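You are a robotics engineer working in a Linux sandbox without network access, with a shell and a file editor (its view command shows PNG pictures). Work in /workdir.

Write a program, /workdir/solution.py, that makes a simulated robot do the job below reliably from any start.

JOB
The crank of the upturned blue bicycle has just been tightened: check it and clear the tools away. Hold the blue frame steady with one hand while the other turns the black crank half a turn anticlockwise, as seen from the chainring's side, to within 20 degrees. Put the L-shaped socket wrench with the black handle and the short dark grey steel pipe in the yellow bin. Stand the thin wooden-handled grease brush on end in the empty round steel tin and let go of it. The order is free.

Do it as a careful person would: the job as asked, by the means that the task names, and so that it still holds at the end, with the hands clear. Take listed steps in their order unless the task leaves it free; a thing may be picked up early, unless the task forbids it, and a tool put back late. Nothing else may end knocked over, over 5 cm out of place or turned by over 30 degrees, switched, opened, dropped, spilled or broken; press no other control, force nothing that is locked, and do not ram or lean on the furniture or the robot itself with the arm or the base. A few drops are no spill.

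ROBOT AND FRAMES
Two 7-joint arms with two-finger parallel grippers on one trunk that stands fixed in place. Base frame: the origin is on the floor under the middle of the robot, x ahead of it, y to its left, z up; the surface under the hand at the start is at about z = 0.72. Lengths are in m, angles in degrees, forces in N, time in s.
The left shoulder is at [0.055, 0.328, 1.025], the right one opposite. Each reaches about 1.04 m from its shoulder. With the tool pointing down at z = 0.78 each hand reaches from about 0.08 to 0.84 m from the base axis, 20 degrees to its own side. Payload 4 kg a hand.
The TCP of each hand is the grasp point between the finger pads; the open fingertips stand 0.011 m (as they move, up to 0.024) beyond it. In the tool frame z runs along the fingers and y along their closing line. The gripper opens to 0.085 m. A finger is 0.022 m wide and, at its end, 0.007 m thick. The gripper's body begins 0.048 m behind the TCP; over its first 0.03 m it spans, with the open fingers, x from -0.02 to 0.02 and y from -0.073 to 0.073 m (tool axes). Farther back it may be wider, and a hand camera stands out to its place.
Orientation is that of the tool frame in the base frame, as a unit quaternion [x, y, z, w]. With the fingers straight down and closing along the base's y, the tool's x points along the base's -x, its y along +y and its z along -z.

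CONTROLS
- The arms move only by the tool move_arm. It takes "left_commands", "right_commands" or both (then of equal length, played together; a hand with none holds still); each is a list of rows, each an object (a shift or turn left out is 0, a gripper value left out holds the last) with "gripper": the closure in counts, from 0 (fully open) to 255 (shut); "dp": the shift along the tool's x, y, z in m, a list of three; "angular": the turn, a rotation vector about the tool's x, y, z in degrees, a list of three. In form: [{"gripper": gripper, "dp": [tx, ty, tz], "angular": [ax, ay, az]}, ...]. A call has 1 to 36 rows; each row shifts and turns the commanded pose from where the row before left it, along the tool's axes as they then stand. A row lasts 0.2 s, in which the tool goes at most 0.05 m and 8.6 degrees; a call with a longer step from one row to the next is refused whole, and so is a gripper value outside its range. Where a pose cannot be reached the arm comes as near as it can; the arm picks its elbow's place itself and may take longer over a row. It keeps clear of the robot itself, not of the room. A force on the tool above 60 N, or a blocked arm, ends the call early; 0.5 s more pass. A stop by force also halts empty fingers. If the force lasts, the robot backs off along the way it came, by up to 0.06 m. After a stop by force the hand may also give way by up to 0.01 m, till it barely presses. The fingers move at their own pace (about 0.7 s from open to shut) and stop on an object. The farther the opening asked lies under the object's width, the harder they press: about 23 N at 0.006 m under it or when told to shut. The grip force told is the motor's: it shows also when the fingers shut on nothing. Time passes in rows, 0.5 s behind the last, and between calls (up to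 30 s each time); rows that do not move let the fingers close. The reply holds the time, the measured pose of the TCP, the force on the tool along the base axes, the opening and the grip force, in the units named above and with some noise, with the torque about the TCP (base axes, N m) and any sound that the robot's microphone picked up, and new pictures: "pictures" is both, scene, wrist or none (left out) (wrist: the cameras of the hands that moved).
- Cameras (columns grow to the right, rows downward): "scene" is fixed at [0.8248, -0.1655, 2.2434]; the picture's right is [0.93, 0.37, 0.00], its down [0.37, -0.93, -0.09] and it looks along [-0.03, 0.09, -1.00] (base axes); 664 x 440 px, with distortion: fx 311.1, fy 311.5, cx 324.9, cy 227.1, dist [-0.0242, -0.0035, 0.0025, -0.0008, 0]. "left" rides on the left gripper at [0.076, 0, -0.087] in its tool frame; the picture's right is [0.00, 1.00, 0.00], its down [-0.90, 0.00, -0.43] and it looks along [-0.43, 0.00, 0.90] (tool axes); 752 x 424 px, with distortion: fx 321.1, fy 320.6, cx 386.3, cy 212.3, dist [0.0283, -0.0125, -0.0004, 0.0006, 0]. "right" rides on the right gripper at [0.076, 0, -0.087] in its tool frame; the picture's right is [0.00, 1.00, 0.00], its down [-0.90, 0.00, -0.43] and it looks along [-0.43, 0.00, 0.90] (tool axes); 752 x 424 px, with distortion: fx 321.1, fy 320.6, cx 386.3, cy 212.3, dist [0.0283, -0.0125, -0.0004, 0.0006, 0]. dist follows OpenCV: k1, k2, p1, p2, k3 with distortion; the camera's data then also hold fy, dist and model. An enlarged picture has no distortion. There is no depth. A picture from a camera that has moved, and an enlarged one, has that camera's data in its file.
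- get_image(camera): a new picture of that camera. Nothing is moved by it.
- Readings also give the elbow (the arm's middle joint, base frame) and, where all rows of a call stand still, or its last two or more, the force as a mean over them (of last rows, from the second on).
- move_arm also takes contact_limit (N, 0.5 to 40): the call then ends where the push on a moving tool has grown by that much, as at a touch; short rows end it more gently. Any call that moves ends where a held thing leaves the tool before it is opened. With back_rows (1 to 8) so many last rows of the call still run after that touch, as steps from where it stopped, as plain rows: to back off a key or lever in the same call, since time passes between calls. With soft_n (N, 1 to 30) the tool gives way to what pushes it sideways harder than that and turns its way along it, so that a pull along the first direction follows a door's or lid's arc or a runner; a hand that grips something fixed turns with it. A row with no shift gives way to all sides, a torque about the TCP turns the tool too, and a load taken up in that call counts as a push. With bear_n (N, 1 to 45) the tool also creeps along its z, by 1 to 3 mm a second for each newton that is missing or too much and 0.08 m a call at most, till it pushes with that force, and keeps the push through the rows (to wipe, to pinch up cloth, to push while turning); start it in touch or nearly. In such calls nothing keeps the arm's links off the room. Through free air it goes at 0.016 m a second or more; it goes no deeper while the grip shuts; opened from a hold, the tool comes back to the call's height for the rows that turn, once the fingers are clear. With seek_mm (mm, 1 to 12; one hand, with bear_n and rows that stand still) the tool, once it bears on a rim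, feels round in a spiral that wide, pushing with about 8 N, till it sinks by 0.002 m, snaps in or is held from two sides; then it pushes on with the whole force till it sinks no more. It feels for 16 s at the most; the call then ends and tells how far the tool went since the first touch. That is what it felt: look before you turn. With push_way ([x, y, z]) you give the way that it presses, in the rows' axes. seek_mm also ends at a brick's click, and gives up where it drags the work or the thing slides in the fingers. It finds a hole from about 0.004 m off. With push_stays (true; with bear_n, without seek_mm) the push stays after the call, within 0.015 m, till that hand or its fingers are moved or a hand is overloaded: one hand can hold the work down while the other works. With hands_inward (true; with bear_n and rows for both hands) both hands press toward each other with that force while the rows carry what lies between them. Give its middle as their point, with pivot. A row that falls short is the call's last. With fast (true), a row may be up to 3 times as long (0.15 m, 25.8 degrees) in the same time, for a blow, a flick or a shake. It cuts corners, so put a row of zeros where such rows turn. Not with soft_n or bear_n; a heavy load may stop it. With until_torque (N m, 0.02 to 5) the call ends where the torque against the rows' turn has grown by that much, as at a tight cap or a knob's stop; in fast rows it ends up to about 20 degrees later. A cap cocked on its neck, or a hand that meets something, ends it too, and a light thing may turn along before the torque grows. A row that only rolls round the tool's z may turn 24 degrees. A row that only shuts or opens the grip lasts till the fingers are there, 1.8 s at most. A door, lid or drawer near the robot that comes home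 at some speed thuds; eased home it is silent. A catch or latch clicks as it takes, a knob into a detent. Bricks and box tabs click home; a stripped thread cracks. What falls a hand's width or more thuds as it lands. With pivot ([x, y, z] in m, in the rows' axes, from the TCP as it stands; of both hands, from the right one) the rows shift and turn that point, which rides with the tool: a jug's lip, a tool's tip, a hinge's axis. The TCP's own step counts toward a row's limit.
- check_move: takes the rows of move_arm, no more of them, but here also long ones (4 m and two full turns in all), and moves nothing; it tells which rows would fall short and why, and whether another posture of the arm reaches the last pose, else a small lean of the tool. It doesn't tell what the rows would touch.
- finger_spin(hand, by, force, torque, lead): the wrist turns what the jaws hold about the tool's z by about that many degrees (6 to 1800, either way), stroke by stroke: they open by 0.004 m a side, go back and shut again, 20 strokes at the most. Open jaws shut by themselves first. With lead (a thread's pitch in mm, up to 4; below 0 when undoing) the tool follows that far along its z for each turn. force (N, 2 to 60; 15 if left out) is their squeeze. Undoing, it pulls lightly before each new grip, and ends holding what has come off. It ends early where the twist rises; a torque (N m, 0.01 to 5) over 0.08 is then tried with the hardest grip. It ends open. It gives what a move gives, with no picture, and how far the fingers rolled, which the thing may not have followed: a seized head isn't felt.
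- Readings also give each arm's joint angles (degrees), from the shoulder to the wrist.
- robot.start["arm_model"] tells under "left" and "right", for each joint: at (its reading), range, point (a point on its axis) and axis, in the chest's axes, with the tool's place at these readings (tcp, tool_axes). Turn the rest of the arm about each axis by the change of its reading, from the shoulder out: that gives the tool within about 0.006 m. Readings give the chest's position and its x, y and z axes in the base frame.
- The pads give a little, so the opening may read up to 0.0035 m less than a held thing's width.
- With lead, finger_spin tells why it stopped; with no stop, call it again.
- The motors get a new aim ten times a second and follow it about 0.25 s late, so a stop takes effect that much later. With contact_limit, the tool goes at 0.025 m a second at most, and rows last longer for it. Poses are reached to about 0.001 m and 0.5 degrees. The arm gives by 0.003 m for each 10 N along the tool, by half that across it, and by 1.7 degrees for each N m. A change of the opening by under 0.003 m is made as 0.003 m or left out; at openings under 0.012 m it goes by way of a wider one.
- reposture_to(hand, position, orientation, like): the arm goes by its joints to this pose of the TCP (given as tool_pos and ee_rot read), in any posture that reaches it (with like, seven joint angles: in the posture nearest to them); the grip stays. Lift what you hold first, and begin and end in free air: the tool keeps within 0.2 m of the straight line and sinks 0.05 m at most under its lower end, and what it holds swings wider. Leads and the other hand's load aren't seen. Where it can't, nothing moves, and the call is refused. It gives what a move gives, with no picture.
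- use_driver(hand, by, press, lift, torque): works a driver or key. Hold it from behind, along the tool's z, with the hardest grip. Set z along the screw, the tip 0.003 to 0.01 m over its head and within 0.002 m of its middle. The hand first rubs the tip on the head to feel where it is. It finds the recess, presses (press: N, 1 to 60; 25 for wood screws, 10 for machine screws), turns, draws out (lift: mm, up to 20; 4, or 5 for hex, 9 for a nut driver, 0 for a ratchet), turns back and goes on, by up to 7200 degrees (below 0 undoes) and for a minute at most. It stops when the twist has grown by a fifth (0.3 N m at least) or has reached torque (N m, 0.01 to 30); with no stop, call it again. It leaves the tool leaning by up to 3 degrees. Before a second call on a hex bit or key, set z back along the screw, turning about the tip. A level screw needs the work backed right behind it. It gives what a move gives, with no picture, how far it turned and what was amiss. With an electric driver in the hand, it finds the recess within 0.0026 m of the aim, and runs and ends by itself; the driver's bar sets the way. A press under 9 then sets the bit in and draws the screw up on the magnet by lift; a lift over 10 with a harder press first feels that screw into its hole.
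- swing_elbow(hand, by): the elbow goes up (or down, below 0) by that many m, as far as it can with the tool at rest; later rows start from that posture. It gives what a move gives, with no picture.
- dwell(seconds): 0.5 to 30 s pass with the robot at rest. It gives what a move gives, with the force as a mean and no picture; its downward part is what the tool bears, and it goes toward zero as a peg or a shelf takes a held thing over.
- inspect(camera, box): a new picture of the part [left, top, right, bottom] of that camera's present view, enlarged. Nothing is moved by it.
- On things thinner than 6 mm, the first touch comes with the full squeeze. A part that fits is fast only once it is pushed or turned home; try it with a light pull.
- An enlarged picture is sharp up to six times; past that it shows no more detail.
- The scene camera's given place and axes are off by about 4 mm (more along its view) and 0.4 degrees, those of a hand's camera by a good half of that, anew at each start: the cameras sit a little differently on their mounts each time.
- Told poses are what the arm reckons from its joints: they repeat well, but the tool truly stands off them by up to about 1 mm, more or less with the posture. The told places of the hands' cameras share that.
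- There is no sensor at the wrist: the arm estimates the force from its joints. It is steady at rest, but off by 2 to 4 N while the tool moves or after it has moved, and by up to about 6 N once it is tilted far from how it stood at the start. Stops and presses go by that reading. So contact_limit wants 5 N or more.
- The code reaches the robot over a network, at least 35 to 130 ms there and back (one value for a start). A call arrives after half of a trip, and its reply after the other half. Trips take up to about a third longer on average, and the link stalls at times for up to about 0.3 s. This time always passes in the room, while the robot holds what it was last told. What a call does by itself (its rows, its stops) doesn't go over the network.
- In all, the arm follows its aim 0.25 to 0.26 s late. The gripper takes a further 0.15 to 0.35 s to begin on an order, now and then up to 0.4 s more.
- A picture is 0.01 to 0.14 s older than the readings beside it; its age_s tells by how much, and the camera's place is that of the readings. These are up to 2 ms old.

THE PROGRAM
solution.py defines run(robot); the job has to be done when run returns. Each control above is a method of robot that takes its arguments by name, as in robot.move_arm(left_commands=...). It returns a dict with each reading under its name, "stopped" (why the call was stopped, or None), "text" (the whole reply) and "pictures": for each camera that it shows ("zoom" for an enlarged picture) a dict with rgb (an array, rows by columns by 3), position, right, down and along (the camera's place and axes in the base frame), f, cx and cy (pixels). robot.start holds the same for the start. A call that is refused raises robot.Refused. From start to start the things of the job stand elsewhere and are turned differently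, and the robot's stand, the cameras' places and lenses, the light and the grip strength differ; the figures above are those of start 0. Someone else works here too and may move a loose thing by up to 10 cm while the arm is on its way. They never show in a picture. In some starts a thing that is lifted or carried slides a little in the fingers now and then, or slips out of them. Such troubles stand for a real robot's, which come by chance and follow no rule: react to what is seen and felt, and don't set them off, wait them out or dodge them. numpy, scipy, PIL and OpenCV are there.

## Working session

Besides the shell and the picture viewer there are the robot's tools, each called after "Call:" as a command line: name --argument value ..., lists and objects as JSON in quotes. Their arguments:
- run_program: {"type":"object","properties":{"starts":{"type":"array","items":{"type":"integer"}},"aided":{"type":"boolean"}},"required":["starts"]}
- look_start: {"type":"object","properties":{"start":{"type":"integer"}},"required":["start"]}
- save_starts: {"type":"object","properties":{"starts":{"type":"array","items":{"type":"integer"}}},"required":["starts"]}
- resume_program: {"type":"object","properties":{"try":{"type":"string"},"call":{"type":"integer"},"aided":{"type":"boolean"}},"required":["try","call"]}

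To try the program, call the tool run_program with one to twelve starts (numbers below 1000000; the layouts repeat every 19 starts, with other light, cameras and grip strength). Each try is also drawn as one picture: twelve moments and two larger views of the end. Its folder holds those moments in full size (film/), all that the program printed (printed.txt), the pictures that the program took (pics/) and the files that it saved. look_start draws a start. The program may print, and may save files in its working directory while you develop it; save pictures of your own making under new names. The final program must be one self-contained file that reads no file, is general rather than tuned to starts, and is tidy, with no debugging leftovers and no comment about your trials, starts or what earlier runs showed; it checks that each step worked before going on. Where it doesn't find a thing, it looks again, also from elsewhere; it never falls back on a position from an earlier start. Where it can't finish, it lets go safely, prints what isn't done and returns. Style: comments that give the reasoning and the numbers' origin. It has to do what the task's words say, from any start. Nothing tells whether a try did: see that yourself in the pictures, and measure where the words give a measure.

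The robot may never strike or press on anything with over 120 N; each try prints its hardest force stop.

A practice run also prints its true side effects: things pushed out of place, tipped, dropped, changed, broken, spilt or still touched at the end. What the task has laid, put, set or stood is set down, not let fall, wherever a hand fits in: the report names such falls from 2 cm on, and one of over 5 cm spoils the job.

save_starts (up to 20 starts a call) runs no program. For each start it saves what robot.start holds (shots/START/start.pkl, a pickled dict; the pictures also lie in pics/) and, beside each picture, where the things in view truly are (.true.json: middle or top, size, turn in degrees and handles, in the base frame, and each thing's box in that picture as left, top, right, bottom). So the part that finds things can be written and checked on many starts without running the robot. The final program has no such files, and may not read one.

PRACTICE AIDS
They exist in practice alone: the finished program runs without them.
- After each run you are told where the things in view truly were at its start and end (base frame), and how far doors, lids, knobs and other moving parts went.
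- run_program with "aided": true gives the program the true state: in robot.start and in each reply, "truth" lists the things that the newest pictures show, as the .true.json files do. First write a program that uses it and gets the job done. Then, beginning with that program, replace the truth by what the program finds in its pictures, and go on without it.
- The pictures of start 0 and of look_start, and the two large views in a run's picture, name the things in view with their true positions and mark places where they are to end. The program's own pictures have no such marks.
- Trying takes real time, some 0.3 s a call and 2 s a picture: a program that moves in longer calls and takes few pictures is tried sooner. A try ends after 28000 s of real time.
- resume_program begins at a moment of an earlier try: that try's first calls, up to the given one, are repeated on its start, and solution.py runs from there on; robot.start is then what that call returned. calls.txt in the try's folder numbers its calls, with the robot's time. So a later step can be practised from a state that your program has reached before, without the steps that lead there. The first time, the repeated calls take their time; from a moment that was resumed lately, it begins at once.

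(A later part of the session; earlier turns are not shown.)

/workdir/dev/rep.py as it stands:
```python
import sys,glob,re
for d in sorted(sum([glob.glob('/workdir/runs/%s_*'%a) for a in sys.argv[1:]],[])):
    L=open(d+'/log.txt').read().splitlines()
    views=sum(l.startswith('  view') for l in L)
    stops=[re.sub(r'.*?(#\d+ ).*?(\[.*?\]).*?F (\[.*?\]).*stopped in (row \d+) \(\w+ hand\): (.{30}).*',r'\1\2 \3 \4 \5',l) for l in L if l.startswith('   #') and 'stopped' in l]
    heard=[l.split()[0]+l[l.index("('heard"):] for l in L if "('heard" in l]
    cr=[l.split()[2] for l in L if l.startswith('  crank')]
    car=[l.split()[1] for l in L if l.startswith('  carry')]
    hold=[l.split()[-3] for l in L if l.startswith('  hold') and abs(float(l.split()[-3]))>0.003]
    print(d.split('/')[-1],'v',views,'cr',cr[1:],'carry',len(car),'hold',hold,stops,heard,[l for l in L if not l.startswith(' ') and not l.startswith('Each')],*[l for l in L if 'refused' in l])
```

```bash
cd /workdir/dev && sed -n 301,600p p4_job.py
```

```text
            costs.append(cost + tool.weight * 25 * abs(hold - tool.holds[0]) + 60 * abs(aside)
                         + 0.03 * abs(roll - rolls[0]))
        poses = np.array(poses)
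        gaps = np.min([clearance(poses @ shift(z=-back), hand_balls(opening), self.solids(tool))
                       for back in (0, 0.03, 0.08)], axis=0)
        # A gap under 5 mm costs; a finger that grazes a round neighbour only rolls it aside.
        costs = costs + 150 * np.maximum(0.005 - gaps, 0)
        return poses, np.where(gaps > -0.004, costs, np.inf)

    @staticmethod
    def approach(grasp):
        """From over a grasp down into it; the last stretch runs along the fingers."""
        return [lifted(grasp @ shift(z=-0.1), CRUISE), grasp @ shift(z=-0.045), grasp]

    def plan_take(self, tool, destination, least=np.inf):
        """The best (arm, grasp, posture) for which destination(arm, tool, hold) has a place, if
        the two together cost less than least."""
        poses, costs = self.grasps(tool)
        order = [k for k in np.argsort(costs)[:150] if np.isfinite(costs[k])]
        best = None
        for arm in self.arms if order else ():
            postures, strains = arm.chain.postures([self.approach(poses[k]) for k in order])
            # Far over on the other arm's side it would come too near that arm.
            sums = costs[order] + strains + 10 * max(-arm.outward * self.where[tool][1, 3] - 0.25, 0)
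            tried = []
            for n in np.argsort(sums):
                grasp = poses[order[n]]
                if sums[n] >= least:
                    break
                # Grasps that are turned alike have the same places open to them.
                if any(apart(grasp, other)[1] < 3 for other in tried):
                    continue
                tried.append(grasp)
                place = destination(arm, tool, inverse(grasp) @ self.where[tool])
                if place and sums[n] + place[2] < least:
                    best, least = (arm, grasp, postures[n]), sums[n] + place[2]
        print('  plan', tool, destination.__name__, best and best[0].side, round(least, 2), best and (inverse(best[1]) @ self.where[tool])[:3, [0, 3]].T.round(3).tolist())  # DEV
        return best

    def take(self, tool, arm, grasp, posture):
        """Close in on the tool, looking at it again at each stop, then grip and lift it."""
        self.make_room(arm)
        planned = self.where[tool]
        arm.grip(2 * tool.radius + PLAY)
        arm.travel(self.approach(grasp)[0], posture)
        for _ in range(2):
            seen = self.watch(tool, arm)
            off, turned = apart(planned, seen)
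            if off > 0.015 or turned > 8:
                raise Trouble(f"the {tool} lies {off:.3f} m and {turned:.0f} degrees off the plan")
            over, near, goal = self.approach(seen @ inverse(planned) @ grasp)
            arm.go([near])
        self.doubt(tool)            # from here on it may be pushed
        arm.move([goal], contact_limit=TOUCH)
        if not arm.at(goal, 0.005):
            raise Trouble(f"the fingers met something beside the {tool}")
        arm.grip(0)
        if abs(arm.opening - 2 * tool.radius) > 0.005:
            met = arm.opening
            arm.grip(max(met, 2 * tool.radius) + 0.007)
            raise Trouble(f"the fingers met {met:.3f} m, which is not the {tool}")
        arm.held, arm.hold = tool, inverse(arm.pose) @ self.presumed.pop(tool)
        arm.hold[1, 3] = 0          # closing has drawn it to the middle
        self.last_grasp = goal
        arm.go([shift(z=0.04) @ arm.aim], step=0.012)
        arm.look()
        arm.go([over], step=0.03)

    def let_go(self, arm):
        tool, arm.held = arm.held, None
        self.presumed[tool] = arm.pose @ arm.hold
        arm.grip(2 * tool.radius + 0.007)

    @staticmethod
    def lying_flat(hold):
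        """The hand's pose over a tool that lies along x at the origin, the side up that it was
        taken from."""
        hand = inverse(hold)
        return hand if hand[2, 2] < 0 else turn(X, 180) @ hand

    def carry(self, arm, container, destination):
        """Bring the tool over its container, and see that both are as the plan has them.
        Returns the path that goes on from there."""
        sought = False
        for _ in range(5):
            self.locate(container)
            place = destination(arm, arm.held, arm.hold)
            if not place:
                raise Trouble(f"the {arm.side} hand cannot bring the {arm.held} into the {container}")
            path, posture, _ = place
            if arm.at(path[0], 0.03, 12):
                arm.go(path[:1], step=0.02)
            else:
                arm.travel(path[0], posture)
            planned = inverse(self.where[container]) @ path[0] @ arm.hold
            view = arm.look()
            # Little of the bin shows from this close, and in glare too little. If that is not
            # enough, it is sought from above once, in case it has been moved.
            if container == BIN and not self.confirm(BIN, view) and not sought:
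                self.doubt(BIN)
                sought = True
                continue
            off, turned = apart(planned, inverse(self.where[container]) @ path[0] @ arm.hold)
            print('  carry', round(off, 4), round(turned, 1))  # DEV
            if off < 0.0025 and turned < 1.5:
                return path
        raise Trouble(f"the {arm.held} does not stay lined up with the {container}")

    # ------------------------------------------------------------ bin

    def place_in_bin(self, arm, tool, hold):
        """Where the hand can lay the tool on the bin's floor: (path, posture, cost) or None."""
        box = self.where[BIN]
        load = np.column_stack([placed(hold, tool.balls[:, :3]), tool.balls[:, 3]])
        hand = hand_balls(2 * tool.radius + 0.007)
        poses, costs = [], []
        for way, roll in itertools.product((0, 180), range(-24, 25, 4)):
            pose = turn(Z, way) @ turn(X, roll) @ self.lying_flat(hold)
            # The knuckles are the widest part, so they go in the middle.
            knuckles = placed(pose, [(0, 0, -0.073)])[0]
            lowest = (placed(pose, load[:, :3])[:, 2] - load[:, 3]).min()
            for along in np.arange(-0.02, 0.025, 0.004):
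                poses.append(box @ shift(along, -knuckles[1], BIN_FLOOR - lowest) @ pose)
                costs.append(60 * (-lowest - tool.radius) + abs(roll) / 100)
        poses = np.array(poses)
        balls = np.vstack([hand, load])
        walls = np.min([clearance(shift(z=up) @ poses, balls, bin_solids(box))
                        for up in np.arange(0, 0.13, 0.02)], axis=0)
        # The pipe has to cross the wrench's socket, but should miss its handle.
        inside = [solid for other in (WRENCH, PIPE) if other in self.where
                  for solid in other.solids(self.where[other])[:2]]
        contents = clearance(poses, balls, inside)
        costs = (costs + 200 * np.maximum(0.008 - walls, 0) + 20 * np.maximum(0.03 - walls, 0)
                 + 100 * np.maximum(0.006 - contents, 0))
        costs[(walls < 0.002) | (clearance(poses, hand, self.solids(BIN, WRENCH, PIPE)) < 0.01)] = np.inf
        return self.easiest(arm, [[lifted(pose, CRUISE), shift(z=0.07) @ pose, pose] for pose in poses],
                            costs)

    def lay_in_bin(self, arm):
        path = self.carry(arm, BIN, self.place_in_bin)
        arm.move([shift(z=-0.003) @ path[-1]], contact_limit=TOUCH)
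        # It may come to rest on the other tool, which is 0.025 m thick at most.
        if arm.pose[2, 3] > path[-1][2, 3] + 0.035:
            self.doubt(BIN)
            raise Trouble(f"the {arm.held} met something over the bin's floor")
        self.let_go(arm)
        arm.go([path[0]], step=0.02)

    # ------------------------------------------------------------ floor

    def place_on_floor(self, arm, tool, hold):
        """A free spot that both hands reach, to take the tool anew: (path, posture, cost) or None."""
        spots = np.array([shift(x, y, FLOOR + tool.radius) @ turn(Z, yaw)
                          for x in np.arange(0.36, 0.57, 0.025) for y in np.arange(-0.15, 0.151, 0.025)
                          for yaw in range(0, 360, 30)])
        poses = spots @ self.lying_flat(hold)
        spots = poses @ hold
        solids = self.solids(tool)
        gaps = np.minimum(clearance(spots, tool.balls, solids),
                          clearance(poses, hand_balls(0.04), solids))
        costs = (30 * np.maximum(0.06 - gaps, 0) + 2 * np.abs(spots[:, 1, 3])
                 + 5 * self.floor.crowding(placed(spots, tool.balls[:, :3])))
        costs[gaps < 0.02] = np.inf
        return self.easiest(arm, [[lifted(pose, CRUISE), pose] for pose in poses], costs)

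    def lay_on_floor(self, arm):
        """Lay the tool on a free spot or, failing that, back where it was taken from."""
        back = [lifted(self.last_grasp, CRUISE), self.last_grasp], None, 0
        (over, pose), posture, _ = self.place_on_floor(arm, arm.held, arm.hold) or back
        arm.travel(over, posture)
        arm.go([shift(z=0.04) @ pose], step=0.025)
        arm.move([shift(z=-0.003) @ pose], contact_limit=TOUCH)
        self.let_go(arm)
        arm.go([arm.aim @ shift(z=-0.045), over], step=0.02)

    # ------------------------------------------------------------ tin

    def place_in_tin(self, arm, tool, hold):
        """Where the hand can stand the brush in the tin: (path, posture, cost) or None."""
        # Bristles down, it leans on the rim by 9 degrees: enough not to topple the other way,
        # too little for its foot to slide (that takes a friction of 0.17). It leans away from
        # the hand, which then points down more steeply.
        lean = 9
        foot = TIN_RADIUS - 0.002 - tool.radius - TIN_TOP * np.tan(np.radians(lean))
        standing = (shift(-foot, 0, TIN_FLOOR + 0.001) @ turn(Y, 90 - lean)
                    @ shift(-tool.bars[-1][1][0]) @ self.lying_flat(hold))
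        sides = np.array([self.where[TIN] @ turn(Z, yaw) for yaw in range(0, 360, 15)])
        poses = sides @ standing
        gaps = clearance(poses, hand_balls(0.04), self.solids(TIN, tool))
        # The arm, from the gripper's body on, has to stay well over what lies on the floor.
        low = placed(poses, hand_balls(0.04)[:, :3])[..., 2].min(1) < TIN_TOP + FLOOR + 0.02
        costs = np.where((gaps > 0.015) & ~low, 20 * np.maximum(0.05 - gaps, 0), np.inf)
        # It goes down through the middle of the tin and only then over to the rim.
        middles = sides @ shift(0.02) @ standing
        return self.easiest(arm, [[shift(z=0.11) @ middle, shift(z=0.02) @ middle, shift(z=0.008) @ pose,
                                   pose, pose @ shift(z=-0.08)] for pose, middle in zip(poses, middles)], costs)

    def stand_in_tin(self, arm):
        # Once the brush is upright the camera looks past the tin, so it is looked at beforehand.
        view = self.look_down(*self.where[TIN][:2, 3], 0.32)
        if view and not self.confirm(TIN, view):
            self.doubt(TIN)
        path = self.carry(arm, TIN, self.place_in_tin)
        arm.move(path[1:4], contact_limit=TOUCH)
        if arm.pose[2, 3] > path[3][2, 3] + 0.015:
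            self.doubt(TIN)
            raise Trouble("the brush met something over the tin's floor")
        self.let_go(arm)
        self.left.tallest = self.right.tallest = np.ptp(BRUSH.balls[:, 0]) + 2 * BRUSH.radius
        arm.grip(0.05)
        arm.go([path[4]], step=0.02)
        arm.go([shift(z=0.1) @ arm.aim])

    def brush_stands(self):
        """Look at the tin from two sides. Returns whether the brush is seen to stand in it."""
        x, y = self.where[TIN][:2, 3]
        spots = [(x, y + 0.17), (x, y - 0.17), (x + 0.15, y)]
        views = []
        for view in filter(None, (self.look_down(*spot, 0.45) for spot in spots)):
            self.confirm(TIN, view)
            for other in views:
                if (pose := find_standing([other, view], self.where[TIN])) is not None:
                    self.where[BRUSH] = pose
                    return True
            views.append(view)
        return False

    # ------------------------------------------------------------ one step, from start to end

    def is_home(self, tool, container):
        """Look for the tool. Returns whether it is in its container already."""
        if tool is BRUSH:
            last = self.presumed.get(BRUSH)
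            if last is not None and apart(last, self.where[TIN])[0] < 0.2 and self.brush_stands():
                return True
            self.locate(BRUSH)
            return False
        self.locate(tool)
        inside = placed(inverse(self.where[container]) @ self.where[tool], tool.balls[:, :3])
        return (np.abs(inside[:, :2]) < BIN_HALF).all()

    def clear_away(self, tool, container):
        """Look for the tool and put it in its container. Returns whether it was there already."""
        destination, deliver = ((self.place_in_bin, self.lay_in_bin) if container == BIN
                                else (self.place_in_tin, self.stand_in_tin))
        self.locate(container)
        if self.is_home(tool, container):
            return True
        if not (plan := self.plan_take(tool, destination)):
            # No hand gets it from here to there: it is laid down where both reach it.
            plan, deliver = self.plan_take(tool, self.place_on_floor), self.lay_on_floor
        if not plan:
            self.doubt(tool)
            raise Trouble(f"no hand can take the {tool} where it lies")
        self.take(tool, *plan)
        deliver(plan[0])
        return False

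    def recover(self):
        """Rise out of wherever the hands are, and lay down what they hold."""
        for arm in self.arms:
            if arm.pose[2, 3] < CRUISE - 0.005:
                arm.go([lifted(arm.aim, CRUISE)], step=0.02)
            if arm.held:
                self.lay_on_floor(arm)

    def withdraw(self):
        for arm in self.arms:
            self.rest(arm)
        return True

    def persist(self, step, *arguments):
        """Repeat a step until it sees its work done. Returns whether it came to that."""
        for _ in range(ROUNDS):
            try:
                self.recover()
                if step(*arguments):
                    return True
            except Lost as lost:
                print(f"Looking again: {lost}.")
                self.presumed[lost.tool] = lost.place
            except Trouble as trouble:
                print(f"Looking again: {trouble}.")
        return False


def run(robot):
    robot = wrap(robot)  # DEV
    job = Job(robot)
    # The crank comes first, while the hands are empty. The standing brush is the easiest thing to
    # knock over, so it comes last.
    steps = {"unfolding the arms": (job.unfold,),
             "turning the crank by half a turn": (job.turn_crank,),
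             "looking over the floor": (job.survey,),
             "putting the socket wrench in the bin": (job.clear_away, WRENCH, BIN),
             "putting the pipe in the bin": (job.clear_away, PIPE, BIN),
             "standing the brush in the tin": (job.clear_away, BRUSH, TIN),
             "taking the hands away": (job.withdraw,)}
    undone = [name for name, step in steps.items() if not job.persist(*step)]
    print("Not done: " + "; ".join(undone) + "." if undone else "Each step is seen to be done.")
```

Call:
run_program --starts '[11,12,13,14,15,16,17,18]'

```text
start 11: the program ran to its end; ended at 332 s after 155 calls; force stops 0; side effects: none; picture: runs/018_start11/film.png
truly, at the start (base frame, m): bicycle frame middle [0.969, 0.11, 1.018], turned -90.0 degrees; crank middle [0.914, 0.061, 1.289], turned to -0.5 degrees (shut 0.0, open 360.0); socket wrench middle [0.753, -0.122, 0.73], turned -168.0 degrees; spares bin middle [0.303, 0.158, 0.782], turned -165.0 degrees; steel pipe middle [0.797, -0.184, 0.732], turned -157.0 degrees; grease brush middle [0.517, 0.053, 0.727], turned 66.0 degrees; open tin middle [0.332, -0.202, 0.757], turned 78.0 degrees
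truly, at the end (base frame, m): bicycle frame middle [0.969, 0.11, 1.018], turned -90.0 degrees; crank middle [0.91, 0.083, 1.277], turned to 181.6 degrees (shut 0.0, open 360.0); socket wrench middle [0.289, 0.157, 0.734], turned -75.0 degrees; spares bin middle [0.303, 0.158, 0.782], turned -165.0 degrees; steel pipe middle [0.261, 0.153, 0.748], turned -76.0 degrees; grease brush middle [0.316, -0.232, 0.807], turned 62.0 degrees; open tin middle [0.332, -0.203, 0.757], turned 78.0 degrees; black bicycle middle [0.516, 0.876, 1.161], turned -90.0 degrees; pedal middle [0.363, -0.741, 0.73], turned -10.0 degrees
truly, parts that move: crank turns from 0 (shut) to 360 (open) degrees: -0.5 at the start, -1.4 to 181.6 on the way, 181.6 at the end; chain turns from -100 (shut) to 100 (open) degrees: 4.4 at the start, 4.4 to 4.6 on the way, 4.6 at the end; rear derailleur turns from -14 (shut) to 14 (open) degrees: -0.4 at the start, -1 to -0.4 on the way, -1 at the end; chain turns from -100 (shut) to 100 (open) degrees: 4.4 at the start, 4.4 to 4.6 on the way, 4.6 at the end; chain turns from -100 (shut) to 100 (open) degrees: -7.9 at the start, -7.9 to -7.9 on the way, -7.9 at the end; chain turns from -100 (shut) to 100 (open) degrees: 13.7 at the start, 13.7 to 13.7 on the way, 13.7 at the end; chain turns from -100 (shut) to 100 (open) degrees: 3.9 at the start, 3.7 to 3.9 on the way, 3.7 at the end; chain turns from -100 (shut) to 100 (open) degrees: 8.6 at the start, 8.6 to 8.8 on the way, 8.8 at the end
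Each step is seen to be done.

start 12: the program ran to its end; ended at 346 s after 160 calls; force stops 0; side effects: none; picture: runs/018_start12/film.png
truly, at the start (base frame, m): bicycle frame middle [1.019, 0.06, 1.018], turned -90.0 degrees; crank middle [0.964, 0.011, 1.289], turned to -0.5 degrees (shut 0.0, open 360.0); socket wrench middle [0.803, -0.172, 0.73], turned -168.0 degrees; spares bin middle [0.445, 0.162, 0.782], turned -66.0 degrees; steel pipe middle [0.847, -0.234, 0.732], turned -157.0 degrees; grease brush middle [0.388, -0.062, 0.727], turned -63.0 degrees; open tin middle [0.587, -0.082, 0.757], turned -7.0 degrees
truly, at the end (base frame, m): bicycle frame middle [1.023, 0.061, 1.018], turned -90.0 degrees; crank middle [0.963, 0.033, 1.278], turned to 179.2 degrees (shut 0.0, open 360.0); socket wrench middle [0.442, 0.176, 0.734], turned -156.0 degrees; spares bin middle [0.445, 0.162, 0.782], turned -66.0 degrees; steel pipe middle [0.423, 0.195, 0.747], turned -158.0 degrees; grease brush middle [0.586, -0.047, 0.807], turned -87.0 degrees; open tin middle [0.587, -0.081, 0.757], turned -8.0 degrees; black bicycle middle [0.566, 0.826, 1.161], turned -90.0 degrees
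truly, parts that move: crank turns from 0 (shut) to 360 (open) degrees: -0.5 at the start, -1.4 to 179.2 on the way, 179.2 at the end; chain turns from -100 (shut) to 100 (open) degrees: 4.4 at the start, 4.4 to 4.5 on the way, 4.5 at the end; chain turns from -100 (shut) to 100 (open) degrees: -3.3 at the start, -3.7 to -3.3 on the way, -3.7 at the end; chain turns from -100 (shut) to 100 (open) degrees: 8.6 at the start, 8.6 to 8.7 on the way, 8.7 at the end; chain turns from -100 (shut) to 100 (open) degrees: 0.8 at the start, 0.8 to 1.2 on the way, 1.2 at the end; chain turns from -100 (shut) to 100 (open) degrees: -4.7 at the start, -4.7 to -4.5 on the way, -4.5 at the end; chain turns from -100 (shut) to 100 (open) degrees: 0.4 at the start, 0.2 to 0.4 on the way, 0.2 at the end; chain turns from -100 (shut) to 100 (open) degrees: -7.2 at the start, -7.2 to -7.2 on the way, -7.2 at the end
Each step is seen to be done.

start 13: the program ran to its end; ended at 334 s after 155 calls; force stops 0; side effects: none; picture: runs/018_start13/film.png
truly, at the start (base frame, m): bicycle frame middle [0.969, 0.11, 1.018], turned -90.0 degrees; crank middle [0.914, 0.061, 1.289], turned to -0.5 degrees (shut 0.0, open 360.0); socket wrench middle [0.753, -0.122, 0.73], turned -168.0 degrees; spares bin middle [0.349, 0.0, 0.782], turned 89.0 degrees; steel pipe middle [0.797, -0.184, 0.732], turned -157.0 degrees; grease brush middle [0.373, -0.25, 0.727], turned 115.0 degrees; open tin middle [0.557, -0.034, 0.757], turned -20.0 degrees
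truly, at the end (base frame, m): bicycle frame middle [0.97, 0.11, 1.018], turned -90.0 degrees; crank middle [0.911, 0.083, 1.278], turned to 179.2 degrees (shut 0.0, open 360.0); socket wrench middle [0.349, 0.017, 0.734], turned -180.0 degrees; spares bin middle [0.349, 0.0, 0.782], turned 89.0 degrees; steel pipe middle [0.356, 0.04, 0.748], turned -1.0 degrees; grease brush middle [0.557, 0.002, 0.807], turned -97.0 degrees; open tin middle [0.558, -0.031, 0.757], turned -19.0 degrees; pedal middle [0.363, -0.741, 0.73], turned -10.0 degrees
truly, parts that move: crank turns from 0 (shut) to 360 (open) degrees: -0.5 at the start, -1.5 to 179.2 on the way, 179.2 at the end; chain turns from -100 (shut) to 100 (open) degrees: 8.6 at the start, -3.5 to 8.6 on the way, -3.5 at the end; chain turns from -100 (shut) to 100 (open) degrees: 4.4 at the start, 4.4 to 4.6 on the way, 4.6 at the end; chain turns from -100 (shut) to 100 (open) degrees: 8.6 at the start, 8.6 to 8.8 on the way, 8.8 at the end; rear derailleur turns from -14 (shut) to 14 (open) degrees: -0.4 at the start, -1 to -0.4 on the way, -1 at the end; chain turns from -100 (shut) to 100 (open) degrees: -7.9 at the start, -7.9 to -7.9 on the way, -7.9 at the end; chain turns from -100 (shut) to 100 (open) degrees: 13.7 at the start, 13.7 to 13.7 on the way, 13.7 at the end; chain turns from -100 (shut) to 100 (open) degrees: 3.9 at the start, 3.9 to 3.9 on the way, 3.9 at the end
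Each step is seen to be done.

start 14: the program ran to its end; ended at 346 s after 157 calls; force stops 0; side effects: none; picture: runs/018_start14/film.png
truly, at the start (base frame, m): bicycle frame middle [0.969, 0.11, 1.018], turned -90.0 degrees; crank middle [0.914, 0.061, 1.289], turned to -0.5 degrees (shut 0.0, open 360.0); socket wrench middle [0.753, -0.122, 0.73], turned -168.0 degrees; spares bin middle [0.438, 0.163, 0.782], turned -20.0 degrees; steel pipe middle [0.797, -0.184, 0.732], turned -157.0 degrees; grease brush middle [0.379, -0.251, 0.727], turned 116.0 degrees; open tin middle [0.471, -0.067, 0.757], turned 34.0 degrees
truly, at the end (base frame, m): bicycle frame middle [0.972, 0.111, 1.018], turned -90.0 degrees; crank middle [0.913, 0.083, 1.278], turned to 178.2 degrees (shut 0.0, open 360.0); socket wrench middle [0.428, 0.171, 0.734], turned -110.0 degrees; spares bin middle [0.438, 0.163, 0.782], turned -20.0 degrees; steel pipe middle [0.399, 0.18, 0.747], turned -111.0 degrees; grease brush middle [0.464, -0.034, 0.807], turned -76.0 degrees; open tin middle [0.471, -0.067, 0.757], turned 34.0 degrees; black bicycle middle [0.516, 0.876, 1.161], turned -90.0 degrees; pedal middle [0.363, -0.741, 0.73], turned -10.0 degrees
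truly, parts that move: crank turns from 0 (shut) to 360 (open) degrees: -0.5 at the start, -1.4 to 178.2 on the way, 178.2 at the end; chain turns from -100 (shut) to 100 (open) degrees: 8.6 at the start, -7.4 to 8.6 on the way, -7.4 at the end; chain turns from -100 (shut) to 100 (open) degrees: 4.4 at the start, 4.4 to 4.5 on the way, 4.5 at the end; chain turns from -100 (shut) to 100 (open) degrees: 8.6 at the start, 8.6 to 8.7 on the way, 8.7 at the end; rear derailleur turns from -14 (shut) to 14 (open) degrees: -0.4 at the start, -1 to -0.4 on the way, -1 at the end; chain turns from -100 (shut) to 100 (open) degrees: -7.9 at the start, -7.9 to -7.9 on the way, -7.9 at the end; chain turns from -100 (shut) to 100 (open) degrees: 13.7 at the start, 13.7 to 13.7 on the way, 13.7 at the end; chain turns from -100 (shut) to 100 (open) degrees: 3.9 at the start, 3.7 to 3.9 on the way, 3.7 at the end
Each step is seen to be done.

start 15: the program ran to its end; ended at 346 s after 150 calls; force stops 0; side effects: none; picture: runs/018_start15/film.png
truly, at the start (base frame, m): bicycle frame middle [0.969, 0.11, 1.018], turned -90.0 degrees; crank middle [0.914, 0.061, 1.289], turned to -0.5 degrees (shut 0.0, open 360.0); socket wrench middle [0.753, -0.122, 0.73], turned -168.0 degrees; spares bin middle [0.413, 0.33, 0.782], turned -86.0 degrees; steel pipe middle [0.797, -0.184, 0.732], turned -157.0 degrees; grease brush middle [0.473, -0.053, 0.727], turned -89.0 degrees; open tin middle [0.376, -0.363, 0.757], turned 178.0 degrees
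truly, at the end (base frame, m): bicycle frame middle [0.971, 0.11, 1.018], turned -90.0 degrees; crank middle [0.911, 0.083, 1.278], turned to 177.3 degrees (shut 0.0, open 360.0); socket wrench middle [0.409, 0.338, 0.734], turned 5.0 degrees; spares bin middle [0.413, 0.33, 0.782], turned -86.0 degrees; steel pipe middle [0.398, 0.329, 0.746], turned -177.0 degrees; grease brush middle [0.354, -0.395, 0.807], turned 49.0 degrees; open tin middle [0.373, -0.367, 0.757], turned 179.0 degrees; black bicycle middle [0.516, 0.876, 1.161], turned -90.0 degrees; pedal middle [0.363, -0.741, 0.73], turned -10.0 degrees
truly, parts that move: crank turns from 0 (shut) to 360 (open) degrees: -0.5 at the start, -1.5 to 177.3 on the way, 177.3 at the end; chain turns from -100 (shut) to 100 (open) degrees: 8.6 at the start, -3.6 to 8.6 on the way, -3.6 at the end; chain turns from -100 (shut) to 100 (open) degrees: 4.4 at the start, 4.4 to 4.5 on the way, 4.5 at the end; chain turns from -100 (shut) to 100 (open) degrees: 8.6 at the start, 8.6 to 8.7 on the way, 8.7 at the end; rear derailleur turns from -14 (shut) to 14 (open) degrees: -0.4 at the start, -1 to -0.4 on the way, -1 at the end; chain turns from -100 (shut) to 100 (open) degrees: -7.9 at the start, -7.9 to -7.9 on the way, -7.9 at the end; chain turns from -100 (shut) to 100 (open) degrees: 13.7 at the start, 13.7 to 13.7 on the way, 13.7 at the end; chain turns from -100 (shut) to 100 (open) degrees: 3.9 at the start, 3.9 to 3.9 on the way, 3.9 at the end
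Each step is seen to be done.

start 16: the program ran to its end; ended at 317 s after 145 calls; force stops 0; side effects: none; picture: runs/018_start16/film.png
truly, at the start (base frame, m): bicycle frame middle [0.969, 0.06, 1.018], turned -90.0 degrees; crank middle [0.914, 0.011, 1.289], turned to -0.5 degrees (shut 0.0, open 360.0); socket wrench middle [0.753, -0.172, 0.73], turned -168.0 degrees; spares bin middle [0.335, 0.217, 0.782], turned -56.0 degrees; steel pipe middle [0.797, -0.234, 0.732], turned -157.0 degrees; grease brush middle [0.321, -0.144, 0.727], turned -24.0 degrees; open tin middle [0.357, -0.257, 0.757], turned 38.0 degrees
truly, at the end (base frame, m): bicycle frame middle [0.97, 0.06, 1.018], turned -90.0 degrees; crank middle [0.91, 0.033, 1.278], turned to 179.3 degrees (shut 0.0, open 360.0); socket wrench middle [0.328, 0.229, 0.734], turned -145.0 degrees; spares bin middle [0.335, 0.217, 0.782], turned -56.0 degrees; steel pipe middle [0.315, 0.251, 0.747], turned -147.0 degrees; grease brush middle [0.331, -0.279, 0.807], turned 36.0 degrees; open tin middle [0.357, -0.257, 0.757], turned 38.0 degrees; black bicycle middle [0.516, 0.826, 1.161], turned -90.0 degrees
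truly, parts that move: crank turns from 0 (shut) to 360 (open) degrees: -0.5 at the start, -0.9 to 179.3 on the way, 179.3 at the end; lower fork legs slides from 0 (shut) to 35 (open) mm: 0.5 at the start, 0.4 to 0.5 on the way, 0.4 at the end; rear derailleur turns from -14 (shut) to 14 (open) degrees: -0.4 at the start, -0.4 to -0.4 on the way, -0.4 at the end; chain turns from -100 (shut) to 100 (open) degrees: 13.7 at the start, 13.7 to 13.7 on the way, 13.7 at the end; chain turns from -100 (shut) to 100 (open) degrees: -7.9 at the start, -7.9 to -7.9 on the way, -7.9 at the end; chain turns from -100 (shut) to 100 (open) degrees: 3.9 at the start, 3.6 to 3.9 on the way, 3.6 at the end; chain turns from -100 (shut) to 100 (open) degrees: 4.4 at the start, 4.4 to 4.5 on the way, 4.5 at the end; chain turns from -100 (shut) to 100 (open) degrees: -3.3 at the start, -3.8 to -3.3 on the way, -3.8 at the end
Each step is seen to be done.

start 17: the program ran to its end; ended at 402 s after 181 calls; force stops 0; side effects: none; picture: runs/018_start17/film.png
truly, at the start (base frame, m): bicycle frame middle [0.969, 0.11, 1.018], turned -90.0 degrees; crank middle [0.914, 0.061, 1.289], turned to -0.5 degrees (shut 0.0, open 360.0); socket wrench middle [0.753, -0.122, 0.73], turned -168.0 degrees; spares bin middle [0.372, 0.31, 0.782], turned -115.0 degrees; steel pipe middle [0.797, -0.184, 0.732], turned -157.0 degrees; grease brush middle [0.369, -0.13, 0.727], turned -177.0 degrees; open tin middle [0.559, -0.114, 0.757], turned 12.0 degrees
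truly, at the end (base frame, m): bicycle frame middle [0.97, 0.11, 1.018], turned -90.0 degrees; crank middle [0.91, 0.083, 1.278], turned to 179.0 degrees (shut 0.0, open 360.0); socket wrench middle [0.362, 0.294, 0.734], turned -27.0 degrees; spares bin middle [0.372, 0.31, 0.782], turned -116.0 degrees; steel pipe middle [0.401, 0.356, 0.736], turned -26.0 degrees; grease brush middle [0.582, -0.142, 0.807], turned 120.0 degrees; open tin middle [0.562, -0.116, 0.757], turned 10.0 degrees; black bicycle middle [0.516, 0.876, 1.161], turned -90.0 degrees; pedal middle [0.363, -0.741, 0.73], turned -10.0 degrees
truly, parts that move: crank turns from 0 (shut) to 360 (open) degrees: -0.5 at the start, -1.4 to 179 on the way, 179 at the end; chain turns from -100 (shut) to 100 (open) degrees: 8.6 at the start, -3.5 to 8.6 on the way, -3.5 at the end; chain turns from -100 (shut) to 100 (open) degrees: 4.4 at the start, 4.4 to 4.6 on the way, 4.6 at the end; chain turns from -100 (shut) to 100 (open) degrees: 8.6 at the start, 8.6 to 8.8 on the way, 8.8 at the end; rear derailleur turns from -14 (shut) to 14 (open) degrees: -0.4 at the start, -1 to -0.4 on the way, -1 at the end; chain turns from -100 (shut) to 100 (open) degrees: -7.9 at the start, -7.9 to -7.9 on the way, -7.9 at the end; chain turns from -100 (shut) to 100 (open) degrees: 13.7 at the start, 13.7 to 13.7 on the way, 13.7 at the end; chain turns from -100 (shut) to 100 (open) degrees: 3.9 at the start, 3.6 to 3.9 on the way, 3.6 at the end
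Looking again: the fingers met 0.000 m, which is not the grease brush.
Each step is seen to be done.

start 18: the program ran to its end; ended at 372 s after 166 calls; force stops 0; side effects: none; picture: runs/018_start18/film.png
truly, at the start (base frame, m): bicycle frame middle [0.969, 0.11, 1.018], turned -90.0 degrees; crank middle [0.914, 0.061, 1.289], turned to -0.5 degrees (shut 0.0, open 360.0); socket wrench middle [0.753, -0.122, 0.73], turned -168.0 degrees; spares bin middle [0.311, 0.254, 0.782], turned 19.0 degrees; steel pipe middle [0.797, -0.184, 0.732], turned -157.0 degrees; grease brush middle [0.37, 0.027, 0.727], turned 120.0 degrees; open tin middle [0.525, -0.145, 0.757], turned 103.0 degrees
truly, at the end (base frame, m): bicycle frame middle [0.971, 0.111, 1.018], turned -90.0 degrees; crank middle [0.912, 0.083, 1.278], turned to 179.1 degrees (shut 0.0, open 360.0); socket wrench middle [0.298, 0.252, 0.734], turned -71.0 degrees; spares bin middle [0.311, 0.254, 0.782], turned 19.0 degrees; steel pipe middle [0.277, 0.232, 0.746], turned -74.0 degrees; grease brush middle [0.54, -0.178, 0.807], turned 104.0 degrees; open tin middle [0.526, -0.148, 0.757], turned 103.0 degrees; black bicycle middle [0.516, 0.876, 1.161], turned -90.0 degrees; pedal middle [0.363, -0.741, 0.73], turned -10.0 degrees
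truly, parts that move: crank turns from 0 (shut) to 360 (open) degrees: -0.5 at the start, -1.4 to 179.1 on the way, 179.1 at the end; chain turns from -100 (shut) to 100 (open) degrees: 8.6 at the start, -3.6 to 8.6 on the way, -3.6 at the end; chain turns from -100 (shut) to 100 (open) degrees: 4.4 at the start, 4.4 to 4.5 on the way, 4.5 at the end; chain turns from -100 (shut) to 100 (open) degrees: 8.6 at the start, 8.6 to 8.7 on the way, 8.7 at the end; rear derailleur turns from -14 (shut) to 14 (open) degrees: -0.4 at the start, -1 to -0.4 on the way, -1 at the end; chain turns from -100 (shut) to 100 (open) degrees: -7.9 at the start, -7.9 to -7.9 on the way, -7.9 at the end; chain turns from -100 (shut) to 100 (open) degrees: 13.7 at the start, 13.7 to 13.7 on the way, 13.7 at the end; chain turns from -100 (shut) to 100 (open) degrees: 3.9 at the start, 3.7 to 3.9 on the way, 3.7 at the end
Looking again: the grease brush is no longer where it was.
Each step is seen to be done.
```

```bash
cd /workdir && python3 dev/rep.py 018 | sed 's/#refused reposture_to it found no way there; nothing moved//g' | cut -c1-600; grep -n "Looking again" -B32 -A25 runs/018_start17/log.txt | cut -c1-220
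```

```text
018_start11 v 28 cr ['-1.0'] carry 4 hold [] ['#108 [0.2736, 0.1549, 0.7708] [-1.2, 0.4, -3.1] row 4 the force on the tool changed '] [] []        
018_start12 v 29 cr ['1.0'] carry 4 hold [] ['#106 [0.4213, 0.1818, 0.7614] [-1.7, -1.6, -4.5] row 4 the force on the tool changed '] [] []                
018_start13 v 27 cr ['1.0'] carry 4 hold [] ['#104 [0.3588, 0.0294, 0.7709] [1.4, -0.2, -4.8] row 4 the force on the tool changed '] [] []        
018_start14 v 29 cr ['1.5'] carry 4 hold [] ['#104 [0.4095, 0.1751, 0.7716] [-0.8, 0.6, -2.0] row 4 the force on the tool changed '] [] []        
018_start15 v 27 cr ['2.0'] carry 4 hold [] ['#103 [0.3936, 0.3295, 0.7714] [-0.4, 0.1, -2.6] row 4 the force on the tool changed '] [] []        
018_start16 v 27 cr ['1.0'] carry 4 hold [] ['#98 [0.3191, 0.243, 0.7685] [-0.1, -0.6, -4.7] row 5 the force on the tool changed '] [] []            
018_start17 v 34 cr ['0.5'] carry 4 hold [] ['#105 [0.3926, 0.3333, 0.7732] [-3.6, 1.3, -2.8] row 4 the force on the tool changed '] [] ['Looking again: the fingers met 0.000 m, which is not the grease brush.']        
018_start18 v 30 cr ['1.0'] carry 4 hold [] ['#103 [0.2877, 0.2356, 0.761] [-0.2, -1.0, -1.1] row 4 the force on the tool changed '] [] ['Looking again: the grease brush is no longer where it was.']        
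131-   #102 t=251 move r n=1 [0.3931, 0.3338, 0.9072] q 44 55 -35 59 21 48 86 F [-3.3, 0.0, -1.4] o 0.0248 23.2 
132-   #103 t=252 move r n=2 [0.3929, 0.3336, 0.9055] q 44 55 -35 58 21 49 86 F [-2.9, -0.1, -1.7] o 0.0248 23.2 
133-  view 19 carry<lay_in_bin cpu 23
134-  hold steel pipe 0.0 0.51 0.51
135-  find yellow bin | [0.4007, 0.2947] -25 0.73 0.36 | [0.3737, 0.3075] 155 0.74 0.33
136-  carry 0.0023 0.0
137-   #105 t=259 move r n=4 cl [0.3926, 0.3333, 0.7732] q 44 65 -32 64 25 34 85 F [-3.6, 1.3, -2.8] o 0.0248 23.2 stopped in row 4 (right hand): the force on the tool changed by as much as was asked; the commanded pose 
138-   #106 t=260 move r n=1 [0.393, 0.3343, 0.775] q 44 64 -32 64 25 34 85 F [-1.8, 1.4, 0.4] o 0.0324 0.1 
139-   #107 t=262 move r n=7 [0.392, 0.3333, 0.9043] q 44 55 -35 59 22 49 86 F [-0.8, -0.9, -1.6] o 0.0324 0.0 
140-   #108 t=263 move r n=1 [0.3919, 0.3335, 0.9439] q 44 53 -36 55 21 54 86 F [-1.9, -0.8, 0.7] o 0.0324 0.0 
141-   #109 t=266 repo r n=0 [0.3611, -0.1089, 1.043] q 20 4 -23 104 8 63 38 F [-0.2, 1.6, 0.2] o 0.0324 0.1 
142-   #110 t=270 repo r n=0 [0.3297, -0.5502, 1.1404] q -39 5 1 84 0 91 39 F [-0.3, 0.1, -0.5] o 0.0324 0.1 
143-   #111 t=272 move l n=6 [0.3428, 0.3388, 1.1154] q -24 -16 -14 108 -6 72 10 F [-2.3, -0.5, 0.4] o 0.0852 0.0 
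144-  view 20 look_down<search cpu 23
145-  find steel pipe | [0.4022, 0.3586] 155 0.76 1.00 | [0.3941, 0.3425] 154 0.25 1.00
146-  plan grease brush place_in_tin right 0.52 [[0.927, 0.0, 0.375], [0.032, 0.0, 0.036]]
147-   #113 t=275 move l n=6 [0.3297, 0.5503, 1.1395] q -33 5 7 85 0 91 40 F [-3.6, -0.1, 1.2] o 0.0852 0.1 
148-   #114 t=277 move r n=1 [0.33, -0.5498, 1.1405] q -39 5 1 84 0 91 39 F [-1.8, 0.2, 1.8] o 0.0244 0.1 
149-   #115 t=280 repo r n=0 [0.3911, -0.3357, 1.0424] q -20 16 -26 92 7 88 86 F [-0.8, -1.3, 0.7] o 0.0244 0.1 
150-   #116 t=283 repo r n=0 [0.4522, -0.123, 0.9452] q -2 48 -50 73 20 91 137 F [-0.2, -1.5, 0.0] o 0.0244 0.1 
151-   #117 t=284 move r n=1 [0.4525, -0.1232, 0.905] q -1 50 -48 76 22 86 136 F [-1.6, -0.5, 0.7] o 0.0244 0.0 
152-  view 21 watch<take cpu 24
153-  find grease brush | [0.3693, -0.1306] -177 0.77 1.00 | [0.3692, -0.1306] -177 0.76 1.00
154-  view 22 watch<take cpu 25
155-  find grease brush | [0.3688, -0.1303] -177 0.77 1.00 | [0.3689, -0.1304] -177 0.77 1.00
156-   #120 t=287 move r n=3 [0.4292, -0.1273, 0.7888] q -1 58 -45 88 28 69 134 F [-0.7, -0.6, -1.1] o 0.0244 0.1 
157-  view 23 watch<take cpu 26
158-  find grease brush | [0.3678, -0.1301] -177 0.90 0.82 | [0.3677, -0.1304] -176 0.90 0.82
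159-   #122 t=288 move r n=1 [0.4287, -0.1259, 0.7896] q -1 58 -45 88 28 69 134 F [-1.8, -0.1, -0.6] o 0.0244 0.0 
160-   #123 t=291 move r n=2 cl [0.4111, -0.1267, 0.7478] q 0 61 -43 92 30 62 132 F [-1.0, -0.3, 0.2] o 0.0244 0.0 
161-   #124 t=292 move r n=1 [0.4112, -0.1268, 0.7479] q 0 61 -43 92 30 62 132 F [-1.0, -0.2, 0.1] o 0.0 18.8 
162-   #125 t=293 move r n=1 [0.4112, -0.1268, 0.7479] q 0 61 -43 92 30 62 132 F [-0.9, -0.4, 0.1] o 0.02 0.0 
163:Looking again: the fingers met 0.000 m, which is not the grease brush.
164-   #126 t=296 move r n=8 [0.411, -0.1279, 0.905] q -4 47 -51 86 21 81 135 F [-2.4, 0.8, -1.6] o 0.02 0.1 
165-   #127 t=296 move r n=1 [0.4113, -0.1279, 0.9449] q -4 44 -52 83 19 86 135 F [-1.6, 0.4, -0.9] o 0.02 0.1 
166-   #128 t=300 repo r n=0 [0.3706, -0.339, 1.0422] q -24 14 -29 95 5 87 87 F [-0.3, 1.8, 0.3] o 0.02 0.1 
167-   #129 t=303 repo r n=0 [0.3301, -0.5499, 1.1403] q -42 5 -4 84 0 91 39 F [-1.2, 1.2, -1.0] o 0.02 0.1 
168-   #130 t=306 repo l n=0 [0.421, 0.3091, 1.1032] q -6 2 -14 94 5 77 -2 F [-2.4, 0.0, 1.2] o 0.0852 0.2 
169-   #131 t=308 repo l n=0 [0.5105, 0.0678, 1.066] q 33 19 0 82 6 66 -22 F [-0.4, 0.9, -0.1] o 0.0852 0.1 
170-  view 24 look_down<<genexpr> cpu 26
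171-  find steel tin | [0.5608, -0.1133] 0 0.50 1.00 | [0.5608, -0.1133] 0 0.50 1.00
172-   #133 t=312 repo l n=0 [0.4201, 0.3086, 1.1032] q 6 2 0 95 4 77 -2 F [-1.5, -0.5, 1.2] o 0.0852 0.1 
173-   #134 t=314 repo l n=0 [0.3303, 0.5499, 1.14] q -32 4 8 85 -1 91 40 F [-1.9, -0.3, 0.2] o 0.0852 0.1 
174-   #135 t=316 move r n=1 [0.3304, -0.5497, 1.1401] q -42 5 -4 84 0 91 39 F [-1.9, 0.5, -0.5] o 0.0852 0.1 
175-   #136 t=319 repo r n=0 [0.509, -0.2855, 1.0662] q 7 9 1 95 1 61 -4 F [-0.9, -2.0, 1.4] o 0.0852 0.0 
176-  view 25 look_down<<genexpr> cpu 26
177-  find steel tin | [0.5615, -0.1138] 0 0.56 1.00 | [0.5615, -0.1138] 0 0.56 1.00
178-   #138 t=322 move r n=6 [0.6597, -0.1212, 1.0659] q 21 35 1 55 3 75 -12 F [-1.0, -0.9, 1.0] o 0.0852 0.0 
179-  view 26 look_down<<genexpr> cpu 27
180-  find steel tin | [0.5613, -0.1135] 0 0.57 1.00 | [0.5613, -0.1138] 0 0.57 1.00
181-   #140 t=326 repo r n=0 [0.3186, -0.143, 1.1164] q 33 -9 -8 104 6 72 -28 F [-0.1, -0.5, 0.5] o 0.0852 0.0 
182-  view 27 look_down<search cpu 28
183-  find grease brush | [0.4051, -0.0408] 160 0.75 1.00 | [0.3611, -0.1348] -178 0.06 1.00
184-  plan grease brush place_in_tin right 0.44 [[0.927, 0.0, 0.375], [0.023, -0.0, 0.032]]
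185-   #142 t=329 move r n=1 [0.3185, -0.143, 1.1161] q 33 -9 -8 104 6 72 -28 F [-0.7, -0.3, 0.7] o 0.0244 0.0 
186-   #143 t=333 repo r n=0 [0.3695, -0.117, 1.0593] q 24 7 -12 97 2 72 28 F [-1.4, -1.7, 1.0] o 0.0244 0.0 
187-   #144 t=336 repo r n=0 [0.4205, -0.0911, 1.002] q 19 24 -15 85 -1 77 81 F [-1.3, 0.0, -0.1] o 0.0244 0.0 
188-   #145 t=340 repo r n=0 [0.4725, -0.065, 0.9447] q 15 42 -17 70 -5 84 133 F [-2.7, -0.5, 0.8] o 0.0244 0.1 
```

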